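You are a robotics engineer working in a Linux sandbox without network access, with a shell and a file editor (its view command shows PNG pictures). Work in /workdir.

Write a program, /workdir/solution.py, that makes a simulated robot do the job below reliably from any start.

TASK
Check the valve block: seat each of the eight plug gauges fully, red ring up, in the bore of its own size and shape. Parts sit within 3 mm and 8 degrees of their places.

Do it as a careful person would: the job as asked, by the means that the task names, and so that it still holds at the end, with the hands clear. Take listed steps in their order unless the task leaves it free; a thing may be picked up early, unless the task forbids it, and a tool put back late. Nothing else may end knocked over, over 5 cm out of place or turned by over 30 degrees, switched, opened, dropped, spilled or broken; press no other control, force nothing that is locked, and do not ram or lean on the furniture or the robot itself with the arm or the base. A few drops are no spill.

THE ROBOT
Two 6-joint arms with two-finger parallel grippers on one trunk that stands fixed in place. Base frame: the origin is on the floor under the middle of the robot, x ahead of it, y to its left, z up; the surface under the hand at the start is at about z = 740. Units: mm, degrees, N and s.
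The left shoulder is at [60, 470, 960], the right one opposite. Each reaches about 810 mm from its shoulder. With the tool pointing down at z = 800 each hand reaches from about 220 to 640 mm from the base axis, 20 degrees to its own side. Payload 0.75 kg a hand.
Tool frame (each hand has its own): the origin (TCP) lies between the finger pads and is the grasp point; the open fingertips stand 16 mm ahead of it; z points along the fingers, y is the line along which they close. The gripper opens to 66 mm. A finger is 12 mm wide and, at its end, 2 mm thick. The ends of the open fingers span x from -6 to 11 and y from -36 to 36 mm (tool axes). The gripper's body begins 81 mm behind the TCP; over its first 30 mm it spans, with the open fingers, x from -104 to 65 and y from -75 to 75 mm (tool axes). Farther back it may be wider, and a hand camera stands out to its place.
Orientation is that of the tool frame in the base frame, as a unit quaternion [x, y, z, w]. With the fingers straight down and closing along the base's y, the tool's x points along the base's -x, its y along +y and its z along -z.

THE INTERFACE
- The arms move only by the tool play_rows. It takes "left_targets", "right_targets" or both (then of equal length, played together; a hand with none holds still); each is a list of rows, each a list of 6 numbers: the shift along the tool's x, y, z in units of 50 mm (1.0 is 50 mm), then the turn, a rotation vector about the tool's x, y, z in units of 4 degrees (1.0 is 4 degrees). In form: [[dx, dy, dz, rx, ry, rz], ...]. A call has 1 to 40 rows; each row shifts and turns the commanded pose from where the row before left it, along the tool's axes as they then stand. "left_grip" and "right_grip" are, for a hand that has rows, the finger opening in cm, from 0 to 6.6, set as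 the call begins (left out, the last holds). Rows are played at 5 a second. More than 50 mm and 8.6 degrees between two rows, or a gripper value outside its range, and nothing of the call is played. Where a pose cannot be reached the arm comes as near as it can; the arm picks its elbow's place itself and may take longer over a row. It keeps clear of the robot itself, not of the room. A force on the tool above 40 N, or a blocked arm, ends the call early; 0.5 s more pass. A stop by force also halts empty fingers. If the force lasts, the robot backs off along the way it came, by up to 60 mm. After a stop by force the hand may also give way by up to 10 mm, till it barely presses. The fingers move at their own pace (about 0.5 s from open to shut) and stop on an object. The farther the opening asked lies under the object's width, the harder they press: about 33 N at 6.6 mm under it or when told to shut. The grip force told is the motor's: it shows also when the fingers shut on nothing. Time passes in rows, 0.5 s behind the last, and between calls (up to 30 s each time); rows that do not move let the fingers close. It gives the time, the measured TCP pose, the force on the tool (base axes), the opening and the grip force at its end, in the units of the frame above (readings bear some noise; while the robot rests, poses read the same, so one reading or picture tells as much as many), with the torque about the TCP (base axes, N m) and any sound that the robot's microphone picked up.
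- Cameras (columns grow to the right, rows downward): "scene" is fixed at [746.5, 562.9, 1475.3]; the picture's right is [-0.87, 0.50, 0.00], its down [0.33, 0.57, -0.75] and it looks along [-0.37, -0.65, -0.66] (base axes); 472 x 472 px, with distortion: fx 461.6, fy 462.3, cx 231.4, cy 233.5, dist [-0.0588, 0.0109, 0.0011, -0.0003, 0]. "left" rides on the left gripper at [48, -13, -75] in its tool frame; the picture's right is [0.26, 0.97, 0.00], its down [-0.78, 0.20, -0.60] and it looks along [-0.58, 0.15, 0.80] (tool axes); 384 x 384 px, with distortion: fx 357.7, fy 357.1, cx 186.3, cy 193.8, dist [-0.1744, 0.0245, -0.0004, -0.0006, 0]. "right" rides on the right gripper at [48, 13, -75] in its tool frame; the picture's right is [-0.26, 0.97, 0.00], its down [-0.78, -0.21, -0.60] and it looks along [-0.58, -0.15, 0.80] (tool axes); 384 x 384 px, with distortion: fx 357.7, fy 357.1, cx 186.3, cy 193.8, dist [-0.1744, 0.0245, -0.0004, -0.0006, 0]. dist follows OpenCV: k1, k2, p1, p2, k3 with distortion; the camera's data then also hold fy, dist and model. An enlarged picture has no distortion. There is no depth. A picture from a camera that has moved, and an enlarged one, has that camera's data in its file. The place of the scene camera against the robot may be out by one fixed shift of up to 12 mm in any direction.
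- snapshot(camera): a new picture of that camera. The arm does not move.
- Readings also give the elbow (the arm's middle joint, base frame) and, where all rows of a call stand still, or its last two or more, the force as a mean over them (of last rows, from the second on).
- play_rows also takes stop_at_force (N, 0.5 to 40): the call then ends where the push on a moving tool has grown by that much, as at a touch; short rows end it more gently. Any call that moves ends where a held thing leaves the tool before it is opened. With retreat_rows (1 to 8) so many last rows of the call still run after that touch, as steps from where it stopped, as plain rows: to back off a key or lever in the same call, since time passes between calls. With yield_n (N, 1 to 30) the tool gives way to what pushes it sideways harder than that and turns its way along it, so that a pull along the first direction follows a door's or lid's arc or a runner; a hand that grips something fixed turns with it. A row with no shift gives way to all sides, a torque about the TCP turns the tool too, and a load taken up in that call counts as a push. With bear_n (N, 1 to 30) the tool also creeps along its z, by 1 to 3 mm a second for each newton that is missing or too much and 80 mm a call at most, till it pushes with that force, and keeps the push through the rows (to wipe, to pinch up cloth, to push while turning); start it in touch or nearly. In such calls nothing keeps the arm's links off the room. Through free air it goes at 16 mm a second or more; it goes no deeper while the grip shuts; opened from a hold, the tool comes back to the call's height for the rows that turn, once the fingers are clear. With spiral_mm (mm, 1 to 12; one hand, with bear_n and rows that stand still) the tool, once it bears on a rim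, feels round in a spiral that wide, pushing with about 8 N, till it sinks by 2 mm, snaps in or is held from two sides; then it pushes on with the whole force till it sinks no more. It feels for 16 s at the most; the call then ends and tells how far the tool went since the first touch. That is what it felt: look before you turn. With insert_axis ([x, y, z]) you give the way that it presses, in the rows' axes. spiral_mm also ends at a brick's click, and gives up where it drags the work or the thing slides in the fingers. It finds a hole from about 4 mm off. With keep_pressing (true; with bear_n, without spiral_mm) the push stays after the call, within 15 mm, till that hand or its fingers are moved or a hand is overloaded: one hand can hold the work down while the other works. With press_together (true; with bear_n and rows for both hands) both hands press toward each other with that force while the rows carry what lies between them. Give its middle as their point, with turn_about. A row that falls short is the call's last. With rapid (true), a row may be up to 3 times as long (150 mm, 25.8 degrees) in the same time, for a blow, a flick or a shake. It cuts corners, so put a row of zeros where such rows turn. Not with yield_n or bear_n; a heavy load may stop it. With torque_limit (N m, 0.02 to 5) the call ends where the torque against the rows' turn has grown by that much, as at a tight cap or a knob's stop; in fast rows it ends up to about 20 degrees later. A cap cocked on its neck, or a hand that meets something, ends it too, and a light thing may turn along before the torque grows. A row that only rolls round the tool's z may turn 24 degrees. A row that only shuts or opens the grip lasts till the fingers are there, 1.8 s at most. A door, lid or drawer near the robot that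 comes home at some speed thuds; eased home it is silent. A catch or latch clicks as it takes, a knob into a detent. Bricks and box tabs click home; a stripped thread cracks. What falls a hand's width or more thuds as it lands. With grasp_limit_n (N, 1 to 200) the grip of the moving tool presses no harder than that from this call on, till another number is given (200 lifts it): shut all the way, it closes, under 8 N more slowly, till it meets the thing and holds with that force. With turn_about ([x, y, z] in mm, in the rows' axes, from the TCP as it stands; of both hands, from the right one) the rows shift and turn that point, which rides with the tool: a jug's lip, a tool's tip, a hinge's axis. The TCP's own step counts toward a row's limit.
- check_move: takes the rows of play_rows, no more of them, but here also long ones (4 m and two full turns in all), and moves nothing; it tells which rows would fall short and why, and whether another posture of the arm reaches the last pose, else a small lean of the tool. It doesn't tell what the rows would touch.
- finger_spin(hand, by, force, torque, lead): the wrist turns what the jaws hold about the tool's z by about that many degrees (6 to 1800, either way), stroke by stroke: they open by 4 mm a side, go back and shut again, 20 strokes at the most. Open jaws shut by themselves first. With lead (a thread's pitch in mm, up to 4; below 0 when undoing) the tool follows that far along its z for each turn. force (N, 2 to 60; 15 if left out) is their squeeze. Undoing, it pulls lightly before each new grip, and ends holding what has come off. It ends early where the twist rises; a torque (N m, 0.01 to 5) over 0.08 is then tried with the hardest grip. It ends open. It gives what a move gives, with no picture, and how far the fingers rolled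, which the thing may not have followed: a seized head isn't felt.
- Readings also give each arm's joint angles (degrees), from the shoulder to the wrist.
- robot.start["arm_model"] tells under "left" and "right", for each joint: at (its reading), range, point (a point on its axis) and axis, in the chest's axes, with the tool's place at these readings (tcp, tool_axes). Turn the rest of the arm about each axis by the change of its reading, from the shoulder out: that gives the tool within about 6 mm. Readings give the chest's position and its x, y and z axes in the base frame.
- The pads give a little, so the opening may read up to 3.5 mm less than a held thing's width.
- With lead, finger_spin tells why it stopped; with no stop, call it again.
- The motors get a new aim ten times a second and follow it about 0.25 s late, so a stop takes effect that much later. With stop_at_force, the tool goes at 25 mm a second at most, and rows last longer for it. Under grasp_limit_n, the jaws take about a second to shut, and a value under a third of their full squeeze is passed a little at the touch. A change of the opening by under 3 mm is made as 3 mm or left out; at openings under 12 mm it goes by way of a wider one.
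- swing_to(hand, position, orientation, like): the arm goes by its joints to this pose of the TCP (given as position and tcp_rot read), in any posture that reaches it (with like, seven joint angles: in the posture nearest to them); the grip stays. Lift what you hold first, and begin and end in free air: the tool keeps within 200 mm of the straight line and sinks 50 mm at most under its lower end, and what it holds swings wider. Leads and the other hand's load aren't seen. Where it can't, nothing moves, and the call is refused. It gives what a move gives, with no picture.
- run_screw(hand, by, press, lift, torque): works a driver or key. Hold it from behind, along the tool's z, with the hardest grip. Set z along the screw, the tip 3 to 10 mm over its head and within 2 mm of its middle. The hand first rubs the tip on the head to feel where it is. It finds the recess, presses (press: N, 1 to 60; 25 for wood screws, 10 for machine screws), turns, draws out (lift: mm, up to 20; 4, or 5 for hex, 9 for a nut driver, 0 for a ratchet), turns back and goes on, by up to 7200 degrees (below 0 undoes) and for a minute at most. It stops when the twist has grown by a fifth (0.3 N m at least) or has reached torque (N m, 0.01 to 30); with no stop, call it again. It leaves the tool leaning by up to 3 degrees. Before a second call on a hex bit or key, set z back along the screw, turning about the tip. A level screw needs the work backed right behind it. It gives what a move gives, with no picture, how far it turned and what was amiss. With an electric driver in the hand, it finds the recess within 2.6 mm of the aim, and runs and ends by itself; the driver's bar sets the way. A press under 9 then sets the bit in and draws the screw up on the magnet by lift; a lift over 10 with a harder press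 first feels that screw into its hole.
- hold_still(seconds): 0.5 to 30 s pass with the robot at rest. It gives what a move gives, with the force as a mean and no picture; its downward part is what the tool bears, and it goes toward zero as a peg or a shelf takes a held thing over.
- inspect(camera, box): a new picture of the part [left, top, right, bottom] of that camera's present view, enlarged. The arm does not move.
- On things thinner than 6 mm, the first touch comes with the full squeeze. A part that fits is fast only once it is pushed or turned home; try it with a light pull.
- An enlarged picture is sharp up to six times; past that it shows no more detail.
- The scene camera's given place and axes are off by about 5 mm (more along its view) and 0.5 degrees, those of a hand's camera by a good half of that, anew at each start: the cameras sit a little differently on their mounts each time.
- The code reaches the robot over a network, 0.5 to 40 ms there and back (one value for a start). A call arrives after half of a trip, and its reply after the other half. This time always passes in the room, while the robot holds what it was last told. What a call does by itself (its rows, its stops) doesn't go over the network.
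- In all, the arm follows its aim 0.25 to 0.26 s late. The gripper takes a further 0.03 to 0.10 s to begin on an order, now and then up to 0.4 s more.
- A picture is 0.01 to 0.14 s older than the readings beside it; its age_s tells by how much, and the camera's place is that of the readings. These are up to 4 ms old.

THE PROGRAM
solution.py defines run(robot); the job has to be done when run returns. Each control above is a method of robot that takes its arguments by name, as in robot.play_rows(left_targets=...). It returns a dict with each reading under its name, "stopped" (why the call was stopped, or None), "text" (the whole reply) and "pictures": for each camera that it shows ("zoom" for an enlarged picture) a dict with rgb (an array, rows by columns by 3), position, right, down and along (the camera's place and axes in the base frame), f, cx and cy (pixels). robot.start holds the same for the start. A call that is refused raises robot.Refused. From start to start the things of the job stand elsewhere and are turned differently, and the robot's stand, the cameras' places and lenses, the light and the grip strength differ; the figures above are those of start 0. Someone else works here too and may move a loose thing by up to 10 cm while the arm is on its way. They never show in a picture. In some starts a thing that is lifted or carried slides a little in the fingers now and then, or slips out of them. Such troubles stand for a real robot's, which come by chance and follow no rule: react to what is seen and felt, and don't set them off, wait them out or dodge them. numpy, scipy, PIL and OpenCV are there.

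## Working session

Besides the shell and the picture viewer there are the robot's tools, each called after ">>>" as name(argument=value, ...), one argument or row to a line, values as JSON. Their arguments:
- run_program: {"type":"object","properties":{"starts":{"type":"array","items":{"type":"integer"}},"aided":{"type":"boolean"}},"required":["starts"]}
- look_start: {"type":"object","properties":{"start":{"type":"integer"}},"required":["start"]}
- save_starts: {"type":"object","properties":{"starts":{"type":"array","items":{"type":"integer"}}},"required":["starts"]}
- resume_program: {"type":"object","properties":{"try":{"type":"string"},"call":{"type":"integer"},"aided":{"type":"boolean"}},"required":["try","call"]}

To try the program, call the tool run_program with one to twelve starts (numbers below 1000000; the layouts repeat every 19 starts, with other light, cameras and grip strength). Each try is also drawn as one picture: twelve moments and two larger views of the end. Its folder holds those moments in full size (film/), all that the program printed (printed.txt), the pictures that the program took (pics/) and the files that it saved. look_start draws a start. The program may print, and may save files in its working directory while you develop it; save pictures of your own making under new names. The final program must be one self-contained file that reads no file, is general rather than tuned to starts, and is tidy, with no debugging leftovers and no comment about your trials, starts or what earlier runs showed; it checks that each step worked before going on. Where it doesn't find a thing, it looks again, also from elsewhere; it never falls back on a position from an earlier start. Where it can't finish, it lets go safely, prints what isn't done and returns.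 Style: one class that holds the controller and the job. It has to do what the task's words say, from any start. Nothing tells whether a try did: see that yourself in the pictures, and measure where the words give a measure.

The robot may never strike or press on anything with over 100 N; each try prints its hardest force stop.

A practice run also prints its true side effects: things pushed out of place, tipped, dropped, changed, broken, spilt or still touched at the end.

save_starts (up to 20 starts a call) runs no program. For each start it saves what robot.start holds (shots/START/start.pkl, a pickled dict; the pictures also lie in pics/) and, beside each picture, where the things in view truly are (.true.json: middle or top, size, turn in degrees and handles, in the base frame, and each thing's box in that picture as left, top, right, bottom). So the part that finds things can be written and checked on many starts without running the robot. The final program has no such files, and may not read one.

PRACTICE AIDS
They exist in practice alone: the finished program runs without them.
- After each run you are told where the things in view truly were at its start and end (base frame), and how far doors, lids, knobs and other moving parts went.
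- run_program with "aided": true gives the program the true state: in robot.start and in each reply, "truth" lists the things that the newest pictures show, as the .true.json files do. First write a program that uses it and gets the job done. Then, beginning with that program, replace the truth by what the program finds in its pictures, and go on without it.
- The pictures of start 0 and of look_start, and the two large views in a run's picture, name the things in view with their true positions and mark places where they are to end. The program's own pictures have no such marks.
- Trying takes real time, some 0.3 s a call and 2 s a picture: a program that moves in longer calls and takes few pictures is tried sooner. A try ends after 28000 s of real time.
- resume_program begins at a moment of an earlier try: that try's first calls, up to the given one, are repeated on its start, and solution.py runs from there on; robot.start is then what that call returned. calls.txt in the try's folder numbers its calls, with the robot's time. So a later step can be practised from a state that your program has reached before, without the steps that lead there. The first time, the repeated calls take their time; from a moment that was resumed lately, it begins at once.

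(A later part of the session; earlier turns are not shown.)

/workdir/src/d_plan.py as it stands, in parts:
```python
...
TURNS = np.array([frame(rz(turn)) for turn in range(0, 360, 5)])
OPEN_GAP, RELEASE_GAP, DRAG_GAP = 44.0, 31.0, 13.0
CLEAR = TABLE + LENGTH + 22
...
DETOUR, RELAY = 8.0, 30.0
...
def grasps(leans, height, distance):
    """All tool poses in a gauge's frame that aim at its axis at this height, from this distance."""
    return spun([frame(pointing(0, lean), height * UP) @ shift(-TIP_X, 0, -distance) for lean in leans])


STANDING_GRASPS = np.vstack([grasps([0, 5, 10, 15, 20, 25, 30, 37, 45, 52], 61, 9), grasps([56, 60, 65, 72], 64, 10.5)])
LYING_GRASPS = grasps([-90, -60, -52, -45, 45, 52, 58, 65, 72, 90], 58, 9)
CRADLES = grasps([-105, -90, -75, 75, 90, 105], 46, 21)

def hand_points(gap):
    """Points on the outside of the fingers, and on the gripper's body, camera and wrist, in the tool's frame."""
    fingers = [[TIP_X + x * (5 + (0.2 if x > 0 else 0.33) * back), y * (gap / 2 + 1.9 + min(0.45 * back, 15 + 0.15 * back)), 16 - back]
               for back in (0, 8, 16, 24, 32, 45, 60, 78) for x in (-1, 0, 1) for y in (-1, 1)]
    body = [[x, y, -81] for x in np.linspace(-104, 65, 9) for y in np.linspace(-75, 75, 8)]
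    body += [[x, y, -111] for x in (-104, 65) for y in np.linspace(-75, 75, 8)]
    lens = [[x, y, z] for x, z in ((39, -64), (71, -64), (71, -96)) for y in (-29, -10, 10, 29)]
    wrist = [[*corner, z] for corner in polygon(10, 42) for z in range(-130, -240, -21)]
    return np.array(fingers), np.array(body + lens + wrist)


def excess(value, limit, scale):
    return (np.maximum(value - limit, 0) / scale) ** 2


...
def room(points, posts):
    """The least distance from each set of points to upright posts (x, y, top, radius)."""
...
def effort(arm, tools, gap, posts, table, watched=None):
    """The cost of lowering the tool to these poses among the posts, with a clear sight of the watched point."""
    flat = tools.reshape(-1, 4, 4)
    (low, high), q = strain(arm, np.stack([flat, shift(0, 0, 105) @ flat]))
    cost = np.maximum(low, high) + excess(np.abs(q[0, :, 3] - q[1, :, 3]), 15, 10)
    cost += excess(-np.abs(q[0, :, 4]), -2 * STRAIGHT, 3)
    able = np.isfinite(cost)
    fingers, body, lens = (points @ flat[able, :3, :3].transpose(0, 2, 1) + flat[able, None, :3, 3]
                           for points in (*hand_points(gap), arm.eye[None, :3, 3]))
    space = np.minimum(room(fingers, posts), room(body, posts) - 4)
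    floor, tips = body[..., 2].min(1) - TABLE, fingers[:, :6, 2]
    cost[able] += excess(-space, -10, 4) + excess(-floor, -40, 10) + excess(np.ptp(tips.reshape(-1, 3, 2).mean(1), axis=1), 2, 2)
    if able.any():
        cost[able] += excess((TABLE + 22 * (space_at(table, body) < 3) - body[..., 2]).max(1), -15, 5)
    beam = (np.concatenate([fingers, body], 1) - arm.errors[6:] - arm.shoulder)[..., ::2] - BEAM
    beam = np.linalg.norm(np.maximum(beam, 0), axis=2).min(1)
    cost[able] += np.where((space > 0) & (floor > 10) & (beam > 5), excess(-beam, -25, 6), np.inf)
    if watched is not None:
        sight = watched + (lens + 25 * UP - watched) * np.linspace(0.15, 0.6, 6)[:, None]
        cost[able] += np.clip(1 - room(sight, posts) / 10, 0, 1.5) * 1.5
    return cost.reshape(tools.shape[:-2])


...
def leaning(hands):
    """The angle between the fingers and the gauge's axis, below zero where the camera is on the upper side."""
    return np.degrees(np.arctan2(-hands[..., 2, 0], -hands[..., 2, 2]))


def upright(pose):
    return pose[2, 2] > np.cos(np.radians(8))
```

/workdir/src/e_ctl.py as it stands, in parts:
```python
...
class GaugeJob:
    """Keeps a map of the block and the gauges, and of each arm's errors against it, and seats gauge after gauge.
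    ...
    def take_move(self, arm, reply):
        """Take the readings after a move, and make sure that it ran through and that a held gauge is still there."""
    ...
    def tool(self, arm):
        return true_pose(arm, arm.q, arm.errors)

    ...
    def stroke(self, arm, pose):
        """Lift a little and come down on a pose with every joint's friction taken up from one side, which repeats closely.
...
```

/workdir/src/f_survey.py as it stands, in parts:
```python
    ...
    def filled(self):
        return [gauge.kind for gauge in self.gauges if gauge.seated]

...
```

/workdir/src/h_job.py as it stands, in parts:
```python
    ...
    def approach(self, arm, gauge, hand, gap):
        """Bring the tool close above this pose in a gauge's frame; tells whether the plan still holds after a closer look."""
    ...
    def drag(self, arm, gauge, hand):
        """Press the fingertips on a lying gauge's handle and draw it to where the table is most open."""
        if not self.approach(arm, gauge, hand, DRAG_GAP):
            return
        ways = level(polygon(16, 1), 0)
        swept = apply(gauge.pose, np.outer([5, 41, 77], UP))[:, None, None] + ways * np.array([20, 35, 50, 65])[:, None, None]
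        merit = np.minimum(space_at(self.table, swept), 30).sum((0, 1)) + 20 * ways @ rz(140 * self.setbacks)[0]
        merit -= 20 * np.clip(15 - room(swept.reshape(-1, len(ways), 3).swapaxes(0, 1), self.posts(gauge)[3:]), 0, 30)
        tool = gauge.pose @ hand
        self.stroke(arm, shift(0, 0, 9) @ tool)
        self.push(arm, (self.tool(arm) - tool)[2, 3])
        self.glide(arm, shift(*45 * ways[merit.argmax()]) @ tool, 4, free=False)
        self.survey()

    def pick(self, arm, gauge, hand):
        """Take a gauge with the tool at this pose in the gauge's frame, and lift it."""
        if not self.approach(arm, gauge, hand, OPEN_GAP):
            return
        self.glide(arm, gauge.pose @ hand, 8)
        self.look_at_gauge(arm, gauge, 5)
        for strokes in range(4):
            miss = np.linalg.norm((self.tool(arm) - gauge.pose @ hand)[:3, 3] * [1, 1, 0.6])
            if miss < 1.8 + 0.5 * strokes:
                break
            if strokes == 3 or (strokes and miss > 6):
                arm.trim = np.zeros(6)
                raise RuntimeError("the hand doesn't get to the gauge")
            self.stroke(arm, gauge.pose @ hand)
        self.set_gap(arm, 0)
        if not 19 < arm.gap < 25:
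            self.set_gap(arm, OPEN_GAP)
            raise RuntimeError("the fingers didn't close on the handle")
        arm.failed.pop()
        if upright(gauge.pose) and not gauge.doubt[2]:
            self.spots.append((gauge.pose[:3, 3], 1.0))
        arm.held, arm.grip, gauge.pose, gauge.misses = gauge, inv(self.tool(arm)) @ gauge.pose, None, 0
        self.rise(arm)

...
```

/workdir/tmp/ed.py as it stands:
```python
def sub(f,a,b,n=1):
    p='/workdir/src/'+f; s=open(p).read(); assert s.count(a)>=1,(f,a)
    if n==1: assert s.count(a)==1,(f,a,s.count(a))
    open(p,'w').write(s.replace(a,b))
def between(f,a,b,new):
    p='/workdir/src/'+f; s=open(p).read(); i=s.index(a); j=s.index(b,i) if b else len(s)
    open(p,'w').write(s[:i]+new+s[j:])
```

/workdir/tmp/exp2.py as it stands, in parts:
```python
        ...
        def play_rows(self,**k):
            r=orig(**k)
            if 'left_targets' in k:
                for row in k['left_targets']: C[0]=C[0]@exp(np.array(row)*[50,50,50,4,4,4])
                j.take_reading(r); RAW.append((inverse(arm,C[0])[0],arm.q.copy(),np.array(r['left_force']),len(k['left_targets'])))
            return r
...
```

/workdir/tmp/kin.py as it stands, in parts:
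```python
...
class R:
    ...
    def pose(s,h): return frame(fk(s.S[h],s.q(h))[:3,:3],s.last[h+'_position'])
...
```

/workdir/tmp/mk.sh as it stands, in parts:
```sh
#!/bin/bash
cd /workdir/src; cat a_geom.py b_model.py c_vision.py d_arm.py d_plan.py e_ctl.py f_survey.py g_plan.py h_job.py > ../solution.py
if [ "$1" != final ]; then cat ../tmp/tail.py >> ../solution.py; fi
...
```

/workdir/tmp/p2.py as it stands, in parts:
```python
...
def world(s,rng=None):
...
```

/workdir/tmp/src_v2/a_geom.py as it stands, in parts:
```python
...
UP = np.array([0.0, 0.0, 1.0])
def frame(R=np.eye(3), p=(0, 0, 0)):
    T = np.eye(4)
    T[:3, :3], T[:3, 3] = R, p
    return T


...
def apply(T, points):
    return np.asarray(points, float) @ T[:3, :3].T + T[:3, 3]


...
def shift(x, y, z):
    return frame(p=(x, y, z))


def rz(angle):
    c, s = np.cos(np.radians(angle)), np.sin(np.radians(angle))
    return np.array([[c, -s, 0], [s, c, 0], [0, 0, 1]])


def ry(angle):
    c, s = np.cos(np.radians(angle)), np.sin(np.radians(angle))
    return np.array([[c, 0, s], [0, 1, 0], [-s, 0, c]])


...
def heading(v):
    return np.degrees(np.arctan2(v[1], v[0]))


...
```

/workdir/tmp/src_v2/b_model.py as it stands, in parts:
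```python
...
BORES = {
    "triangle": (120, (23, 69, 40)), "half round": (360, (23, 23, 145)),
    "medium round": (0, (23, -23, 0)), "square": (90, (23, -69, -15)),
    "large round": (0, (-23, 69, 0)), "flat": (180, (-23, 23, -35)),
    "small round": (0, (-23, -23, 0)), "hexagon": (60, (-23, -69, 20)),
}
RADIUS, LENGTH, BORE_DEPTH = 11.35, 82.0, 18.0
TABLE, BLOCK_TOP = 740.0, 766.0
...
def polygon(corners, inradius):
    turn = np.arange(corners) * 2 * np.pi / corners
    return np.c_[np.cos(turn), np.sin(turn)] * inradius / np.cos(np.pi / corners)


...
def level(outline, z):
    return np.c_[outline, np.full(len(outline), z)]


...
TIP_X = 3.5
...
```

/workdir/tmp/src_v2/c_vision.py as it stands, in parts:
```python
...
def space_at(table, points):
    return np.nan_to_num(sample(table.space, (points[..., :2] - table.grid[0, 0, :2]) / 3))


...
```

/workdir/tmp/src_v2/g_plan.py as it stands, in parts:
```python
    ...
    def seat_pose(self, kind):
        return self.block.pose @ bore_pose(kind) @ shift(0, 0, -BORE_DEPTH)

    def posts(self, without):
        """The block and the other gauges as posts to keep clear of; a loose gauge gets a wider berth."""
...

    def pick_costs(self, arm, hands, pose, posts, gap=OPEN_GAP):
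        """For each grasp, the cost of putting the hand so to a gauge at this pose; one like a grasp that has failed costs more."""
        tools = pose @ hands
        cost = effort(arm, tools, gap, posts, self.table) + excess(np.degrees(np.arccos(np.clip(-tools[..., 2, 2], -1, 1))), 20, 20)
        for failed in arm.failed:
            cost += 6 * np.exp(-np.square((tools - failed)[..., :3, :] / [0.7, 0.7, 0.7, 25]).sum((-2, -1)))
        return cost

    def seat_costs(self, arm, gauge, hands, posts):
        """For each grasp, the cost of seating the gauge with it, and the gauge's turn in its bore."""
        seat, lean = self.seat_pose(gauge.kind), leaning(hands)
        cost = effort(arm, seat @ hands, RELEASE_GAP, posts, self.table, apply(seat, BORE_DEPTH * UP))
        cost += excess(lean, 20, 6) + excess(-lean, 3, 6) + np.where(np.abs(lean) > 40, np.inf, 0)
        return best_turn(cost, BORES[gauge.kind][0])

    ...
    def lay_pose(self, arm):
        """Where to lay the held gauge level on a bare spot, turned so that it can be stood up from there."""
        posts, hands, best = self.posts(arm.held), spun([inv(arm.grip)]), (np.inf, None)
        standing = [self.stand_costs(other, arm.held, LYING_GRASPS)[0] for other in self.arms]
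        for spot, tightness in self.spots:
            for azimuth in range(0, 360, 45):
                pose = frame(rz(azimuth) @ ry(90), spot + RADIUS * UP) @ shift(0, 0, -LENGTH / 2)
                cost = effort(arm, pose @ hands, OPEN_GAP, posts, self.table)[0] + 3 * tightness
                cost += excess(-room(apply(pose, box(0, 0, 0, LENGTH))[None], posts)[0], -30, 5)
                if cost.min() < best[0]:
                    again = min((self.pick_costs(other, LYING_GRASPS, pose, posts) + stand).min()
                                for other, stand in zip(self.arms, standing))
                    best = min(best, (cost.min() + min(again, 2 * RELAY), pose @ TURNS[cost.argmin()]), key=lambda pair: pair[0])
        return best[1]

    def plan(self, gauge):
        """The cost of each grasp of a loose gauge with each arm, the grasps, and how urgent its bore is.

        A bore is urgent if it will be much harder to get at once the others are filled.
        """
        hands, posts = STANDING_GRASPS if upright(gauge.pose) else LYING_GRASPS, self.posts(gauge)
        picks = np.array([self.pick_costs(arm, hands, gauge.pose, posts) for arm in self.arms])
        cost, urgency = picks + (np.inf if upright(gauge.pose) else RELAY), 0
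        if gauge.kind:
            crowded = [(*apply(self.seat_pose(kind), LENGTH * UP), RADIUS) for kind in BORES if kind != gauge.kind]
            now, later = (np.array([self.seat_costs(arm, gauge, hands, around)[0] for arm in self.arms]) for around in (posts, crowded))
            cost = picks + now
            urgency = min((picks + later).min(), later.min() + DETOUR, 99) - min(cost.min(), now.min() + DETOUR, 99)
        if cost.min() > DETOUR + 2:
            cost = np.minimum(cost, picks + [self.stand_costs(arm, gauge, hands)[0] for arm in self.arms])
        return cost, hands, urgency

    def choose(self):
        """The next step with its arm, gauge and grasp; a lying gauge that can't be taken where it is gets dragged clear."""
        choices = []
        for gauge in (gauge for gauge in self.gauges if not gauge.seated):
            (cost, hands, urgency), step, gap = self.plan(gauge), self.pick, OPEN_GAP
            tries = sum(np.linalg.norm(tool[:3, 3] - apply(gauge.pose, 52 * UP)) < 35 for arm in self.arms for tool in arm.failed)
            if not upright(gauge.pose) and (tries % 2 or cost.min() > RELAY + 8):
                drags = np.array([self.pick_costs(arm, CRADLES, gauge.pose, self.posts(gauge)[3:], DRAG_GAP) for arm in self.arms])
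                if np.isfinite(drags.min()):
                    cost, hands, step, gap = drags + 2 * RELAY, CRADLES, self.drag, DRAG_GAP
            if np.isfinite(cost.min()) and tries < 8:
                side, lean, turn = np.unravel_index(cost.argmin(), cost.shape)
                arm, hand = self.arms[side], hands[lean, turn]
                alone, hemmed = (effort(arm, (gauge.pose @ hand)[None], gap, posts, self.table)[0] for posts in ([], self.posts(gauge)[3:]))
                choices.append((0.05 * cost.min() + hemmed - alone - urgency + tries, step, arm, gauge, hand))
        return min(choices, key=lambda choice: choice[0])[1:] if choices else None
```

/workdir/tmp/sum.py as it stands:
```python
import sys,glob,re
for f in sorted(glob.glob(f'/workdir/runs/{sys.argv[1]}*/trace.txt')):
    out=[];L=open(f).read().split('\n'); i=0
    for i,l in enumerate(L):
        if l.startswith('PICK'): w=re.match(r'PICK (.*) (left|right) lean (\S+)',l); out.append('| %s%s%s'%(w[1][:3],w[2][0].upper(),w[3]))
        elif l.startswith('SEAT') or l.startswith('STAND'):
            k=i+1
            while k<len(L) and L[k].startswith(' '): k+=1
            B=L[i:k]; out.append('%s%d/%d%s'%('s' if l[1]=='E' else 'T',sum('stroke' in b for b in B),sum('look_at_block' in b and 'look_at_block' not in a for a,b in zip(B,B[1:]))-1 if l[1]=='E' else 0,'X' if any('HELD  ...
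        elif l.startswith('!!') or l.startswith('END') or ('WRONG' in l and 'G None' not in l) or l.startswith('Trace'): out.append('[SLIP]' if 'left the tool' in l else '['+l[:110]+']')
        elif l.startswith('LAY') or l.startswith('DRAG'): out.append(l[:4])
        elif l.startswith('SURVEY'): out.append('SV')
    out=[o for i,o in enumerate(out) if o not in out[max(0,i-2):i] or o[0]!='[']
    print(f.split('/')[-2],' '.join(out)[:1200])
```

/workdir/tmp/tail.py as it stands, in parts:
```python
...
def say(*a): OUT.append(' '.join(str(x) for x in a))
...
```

View /workdir/start0/pics/000_scene.png

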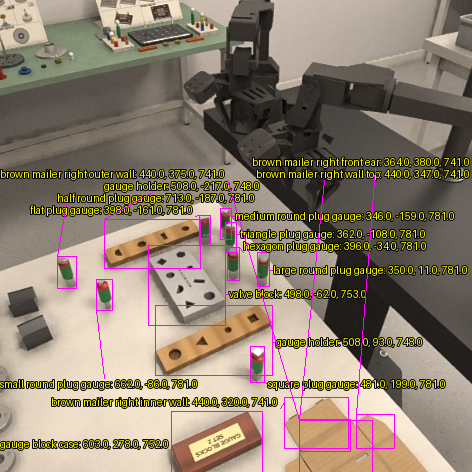

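```bash
cd /workdir; rm -rf tmp/src_v3; cp -r src tmp/src_v3; cd tmp; cat ed.py; cat > e1.py <<'EOF'
from ed import *
sub('d_plan.py','OPEN_GAP, RELEASE_GAP, DRAG_GAP = 44.0, 31.0, 13.0','OPEN_GAP, LYING_GAP, RELEASE_GAP, DRAG_GAP = 44.0, 36.0, 31.0, 13.0')
sub('d_plan.py','LYING_GRASPS = grasps([-90, -60, -52, -45, 45, 52, 58, 65, 72, 90], 58, 9)',
 'LYING_GRASPS = np.vstack([grasps([-60, -52, -45, 37, 45, 52, 58, 65, 72], 58, 11),\n                          grasps([-135, -120, -105, -90, -75, 90, 105, 120, 135], 48, 11)])')
sub('d_plan.py','CRADLES = grasps([-105, -90, -75, 75, 90, 105], 46, 21)','CRADLES = grasps([-120, -105, -90, -75, -60, 60, 75, 90, 105, 120], 48, 21)')
between('d_plan.py','    """Points on the outside of the fingers','    body = [[x, y, -81]','''    """Points on the fingers, open or shut on a handle, and on the gripper's body, camera and wrist, in the tool's frame."""
    fingers = [[TIP_X + x * (5 + (0.2 if x > 0 else 0.33) * back), side * y, 16 - back]
               for back in (0, 8, 16, 24, 32, 45, 60, 78) for x in (-1, 0, 1) for side in (-1, 1)
               for y in np.linspace(gap / 2 + 1.9 + min(0.45 * back, 15 + 0.15 * back), min(gap / 2, RADIUS), 3)[:3 if x else 1]]
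''')
sub('d_plan.py','''    floor, tips = body[..., 2].min(1) - TABLE, fingers[:, :6, 2]
    cost[able] += excess(-space, -10, 4) + excess(-floor, -40, 10) + excess(np.ptp(tips.reshape(-1, 3, 2).mean(1), axis=1), 2, 2)
''','''    floor = body[..., 2].min(1) - TABLE
    cost[able] += excess(-space, -10, 4) + excess(-floor, -40, 10) + excess(np.abs(flat[able, 2, 1]), 0.08, 0.11)
''')
sub('d_plan.py','''def upright(pose):
    return pose[2, 2] > np.cos(np.radians(8))
''','''def upright(pose):
    return pose[2, 2] > np.cos(np.radians(8))


def opening(pose):
    """How wide to open the fingers for a gauge at this pose."""
    return OPEN_GAP if upright(pose) else LYING_GAP
''')
sub('g_plan.py','posts, gap=OPEN_GAP):','posts, gap=None):')
sub('g_plan.py','cost = effort(arm, tools, gap, posts, self.table) + excess(','cost = effort(arm, tools, gap or opening(pose), posts, self.table)\n        cost += excess(')
sub('g_plan.py','effort(arm, pose @ hands, OPEN_GAP, posts','effort(arm, pose @ hands, LYING_GAP, posts')
sub('g_plan.py','self.plan(gauge), self.pick, OPEN_GAP','self.plan(gauge), self.pick, opening(gauge.pose)')
sub('h_job.py','if not self.approach(arm, gauge, hand, OPEN_GAP):','if not self.approach(arm, gauge, hand, opening(gauge.pose)):')
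EOF
python3 e1.py; cat > mc.py <<'EOF'
from p2 import *
def one(a):
    s,seed,nfill=a; rng=np.random.default_rng(seed*1000+s); j=world(s,rng)
    order=list(rng.permutation(8)); g=j.gauges[order[0]]; home=g.pose[:3,3].copy()
    for i in order[1:1+nfill]:
        h=j.gauges[i]; j.spots.append((h.pose[:3,3],1.)); h.pose=j.seat_pose(h.kind); h.seated=True
    b=j.block.pose[:3,3]
    for _ in range(200):
        c=home+np.r_[rng.normal(size=2)*45,RADIUS]; pose=frame(rz(rng.uniform(0,360))@ry(90),c)@shift(0,0,-45)
        P=apply(pose,np.outer(np.linspace(0,82,6),UP)); d=P-b
        if (np.abs(d[:,:2])<[46+11,92+11]).all(1).any() or (np.abs(np.abs(d[:,1])-155)<36)[np.abs(d[:,0]-10)<123].any() or d[:,0].min()<-195: continue
        if all(np.linalg.norm(P[:,:2]-o.pose[:2,3],axis=1).min()>24 for o in j.gauges if o is not g): break
    g.pose=pose; kind=g.kind; g.kind=None
    cost,hands,u=j.plan(g); i=np.unravel_index(cost.argmin(),cost.shape)
    for h in j.gauges:
        if h is not g and not h.seated: h.pose=None
    c2=j.plan(g)[0]
    dr=min(j.pick_costs(arm,CRADLES,g.pose,j.posts(g)[3:],DRAG_GAP).min() for arm in j.arms)
    return s,(c-b)[:2],c[:2],heading(pose[:3,2]),cost.min(),c2.min(),leaning(hands[i[1:]]),dr
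if __name__=='__main__':
    np.set_printoptions(precision=0,suppress=True)
    for nfill in map(int,sys.argv[2:]):
        R=Pool(8).map(one,[(s,seed,nfill) for s in range(19) for seed in range(1,int(sys.argv[1])+1)])
        c=np.array([r[4] for r in R]); c2=np.array([r[5] for r in R]); d=np.array([r[7] for r in R])
        print('fill',nfill,'n',len(R),'now: <20 %.2f <38 %.2f <60 %.2f'%((c<20).mean(),(c<38).mean(),(c<60).mean()),'alone: <20 %.2f <38 %.2f <60 %.2f'%((c2<20).mean(),(c2<38).mean(),(c2<60).mean()),'none',((c2>60)&(d>30)).sum())
        for r in R:
            if r[5]>45 and r[7]>15: print('  ',r[0],r[1],r[2],'%.0f c %.0f %.0f lean %.0f drag %.0f'%r[3:])
EOF
nproc; time OMP_NUM_THREADS=1 python3 mc.py 6 0 7
```

```text
def sub(f,a,b,n=1):
    p='/workdir/src/'+f; s=open(p).read(); assert s.count(a)>=1,(f,a)
    if n==1: assert s.count(a)==1,(f,a,s.count(a))
    open(p,'w').write(s.replace(a,b))
def between(f,a,b,new):
    p='/workdir/src/'+f; s=open(p).read(); i=s.index(a); j=s.index(b,i) if b else len(s)
    open(p,'w').write(s[:i]+new+s[j:])
2
fill 0 n 114 now: <20 0.34 <38 0.80 <60 0.89 alone: <20 0.60 <38 0.90 <60 0.93 none 5
   0 [ 287. -119.] [ 785. -181.] 50 c inf inf lean -60 drag inf
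   6 [139.  48.] [637. -14.] -84 c inf inf lean -60 drag 29
   6 [174.  15.] [672. -47.] 59 c inf inf lean -60 drag inf
   6 [194. -61.] [ 692. -123.] 31 c 72 63 lean 135 drag inf
   12 [210.  23.] [658.  61.] 64 c inf 84 lean -60 drag 38
   13 [ 251. -180.] [ 699. -192.] 100 c inf 49 lean -60 drag 18
   14 [275. -40.] [673. -52.] 83 c inf inf lean -60 drag inf
   17 [228. -94.] [ 726. -206.] 83 c inf 74 lean -60 drag 27
   18 [ 290. -140.] [ 688. -202.] 96 c 49 49 lean 105 drag 16
fill 7 n 114 now: <20 0.46 <38 0.84 <60 0.91 alone: <20 0.46 <38 0.84 <60 0.91 none 6
   0 [ 287. -119.] [ 785. -181.] 50 c inf inf lean -60 drag inf
   2 [ 93. -37.] [541. -49.] 48 c 76 76 lean 120 drag 18
   2 [113.   9.] [561.  -3.] 131 c inf inf lean -60 drag inf
   6 [139.  48.] [637. -14.] -84 c inf inf lean -60 drag inf
   6 [174.  15.] [672. -47.] 59 c inf inf lean -60 drag inf
   6 [194. -61.] [ 692. -123.] 31 c 63 63 lean 135 drag inf
   13 [ 251. -180.] [ 699. -192.] 100 c 49 49 lean 105 drag 18
   14 [275. -40.] [673. -52.] 83 c inf inf lean -60 drag inf
   16 [ 95. -15.] [543.  73.] 146 c 65 65 lean -75 drag 22
   17 [199. -23.] [ 697. -135.] -73 c 57 57 lean 90 drag 23
   17 [228. -94.] [ 726. -206.] 83 c 74 74 lean -105 drag 27
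   18 [ 290. -140.] [ 688. -202.] 96 c 49 49 lean 105 drag 16
real	7m33.476s
user	14m9.043s
sys	0m36.528s
```

```bash
cd /workdir/tmp; cat > e2.py <<'EOF'
from ed import *
sub('h_job.py','''            if strokes == 3 or (strokes and miss > 6):
                arm.trim = np.zeros(6)
                raise RuntimeError("the hand doesn't get to the gauge")
''','''            if strokes == 3 or (strokes and miss > 6):
                arm.trim = np.zeros(6)
                if upright(gauge.pose) or miss > 9:
                    raise RuntimeError("the hand doesn't get to the gauge")
                break
''')
between('h_job.py','''        ways = level(polygon(16, 1), 0)''','''        self.stroke(arm, shift(0, 0, 9) @ tool)''','''        tool, step = gauge.pose @ hand, self.drag_step(arm, gauge, hand)
''')
sub('h_job.py','shift(*45 * ways[merit.argmax()]) @ tool','step @ tool')
sub('h_job.py','draw it to where the table is most open.','draw it over the table.')
sub('g_plan.py','''    def plan(self, gauge):''','''    def drag_step(self, arm, gauge, hand):
        """The shift that takes a lying gauge over open table to where it is easiest to take; it varies after a setback."""
        ways, posts = level(polygon(16, 1), 0), self.posts(gauge)
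        swept = apply(gauge.pose, np.outer([5, 41, 77], UP))[:, None, None] + ways * np.array([20, 35, 50, 65])[:, None, None]
        cost = -np.minimum(space_at(self.table, swept), 30).sum((0, 1)) / 6 - 3 * ways @ rz(140 * self.setbacks)[0]
        cost += 3 * np.clip(15 - room(swept.reshape(-1, len(ways), 3).swapaxes(0, 1), posts[3:]), 0, 30)
        for index, there in enumerate(shift(*45 * way) @ gauge.pose for way in ways):
            again = min(self.pick_costs(other, LYING_GRASPS, there, posts).min() for other in self.arms)
            cost[index] += min(again, 40) + min(effort(arm, (there @ hand)[None], DRAG_GAP, posts[3:], self.table)[0], 40)
        return shift(*45 * ways[cost.argmin()])

    def plan(self, gauge):''')
between('g_plan.py','''        """The cost of each grasp of a loose gauge with each arm''','''        if cost.min() > DETOUR + 2:''','''        """The cost of each grasp of a loose gauge with each arm, the grasps, and how urgent the gauge is.

        It is urgent if it or its bore will be much harder to get at once the other bores are filled.
        """
        hands, posts = STANDING_GRASPS if upright(gauge.pose) else LYING_GRASPS, self.posts(gauge)
        crowded = [(*apply(self.seat_pose(kind), LENGTH * UP), RADIUS) for kind in BORES if kind != gauge.kind]
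        picks, late = (np.array([self.pick_costs(arm, hands, gauge.pose, around) for arm in self.arms])
                       for around in (posts, posts[:3] + crowded))
        cost = picks + (np.inf if upright(gauge.pose) else RELAY)
        urgency = max(0, min(late.min(), 40) - min(picks.min(), 40)) + 2 * (not upright(gauge.pose))
        if gauge.kind:
            now, later = (np.array([self.seat_costs(arm, gauge, hands, around)[0] for arm in self.arms]) for around in (posts, crowded))
            cost = picks + now
            urgency += min((picks + later).min(), later.min() + DETOUR, 99) - min(cost.min(), now.min() + DETOUR, 99)
''')
sub('g_plan.py','''                if np.isfinite(drags.min()):
''','''                if drags.min() < (np.inf if tries % 2 else cost.min() - RELAY - 4):
''')
EOF
python3 e2.py
cat > drop.py <<'EOF'

# ---- forced drops
RNG=[None]; DROPS=[0]; SEEN=set()
_pick=GaugeJob.pick
def pick(s,arm,g,hand):
    if RNG[0] is None: RNG[0]=np.random.default_rng(int(abs(s.robot.start['left_position'][0]*1000+s.robot.start['right_position'][1]*10)))
    was=upright(g.pose); _pick(s,arm,g,hand); rng=RNG[0]
    if arm.held and was and g.kind not in SEEN:
        SEEN.add(g.kind)
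        if rng.random()<.5 and DROPS[0]<3:
            DROPS[0]+=1; say('FORCED',g.kind,s.tool(arm)[:3,3])
            d=s.tool(arm)[:3,:3].T@rz(rng.uniform(0,360))[0]*rng.uniform(2,12)/50
            s.robot.play_rows(**{arm.name+'_targets':[[*d,0,0,0]]*3,arm.name+'_grip':3.5})
            r=s.robot.play_rows(**{arm.name+'_targets':[[*-d,0,0,0]]*3+[[0]*6]*3,arm.name+'_grip':0})
            s.take_move(arm,r)
GaugeJob.pick=pick
EOF
sed -i "s/elif l.startswith('LAY') or l.startswith('DRAG')/elif l.startswith('LAY') or l.startswith('DRAG') or l.startswith('FORCED')/" sum.py
./mk.sh dev drop.py; time OMP_NUM_THREADS=1 python3 p2.py 1
```

```text
1593 solution.py
0 8/8 w7 halR45:4>T17@606,-80 triR30:1+7 squL0:0>T9@348,79 smaR45:5>T9@362,-108 40s
1 8/8 w4  7s
2 8/8 w4 halL45:2>T10@403,279 12s
3 8/8 w4 squL20:0>T8@257,-28 40s
4 8/8 w2  8s
5 8/8 w8 squL30:1>T8@304,-27 larL56:8>T10@304,-27 44s
6 8/8 w4 halR45:2>T10@345,-212 smaL45:2>T8@354,-155 flaR45:2>T9@345,-212 29s
7 8/8 w7 smaR56:7>T9@345,-301 triR45:2>T12@361,-161 larL30:0+6 squL10:0>T9@345,44 40s
8 8/8 w5 flaL52:5>T8@350,290 25s
9 8/8 w5 triL30:0+5 hexR30:5+4 7s
10 8/8 w1 halR20:0>T9@349,-64 squL25:0>T8@349,-64 33s
11 8/8 w7 larL30:0+7 7s
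12 8/8 w4 flaL45:4>T9@352,323 21s
13 8/8 w5 squL10:0>T8@310,39 flaR30:5+5 21s
14 8/8 w4 flaR45:3>T10@269,-226 19s
15 8/8 w5 hexL30:5+3 halR25:0>T10@347,58 23s
16 8/8 w4 halL45:4>T9@406,328 25s
17 8/8 w4 halR37:3>T9@351,-1 smaR52:4>T9@389,-207 24s
18 8/8 w5 squL20:0>T8@293,-56 smaL52:5>T10@245,40 47s
real	4m13.793s
user	7m32.431s
sys	0m23.219s
```

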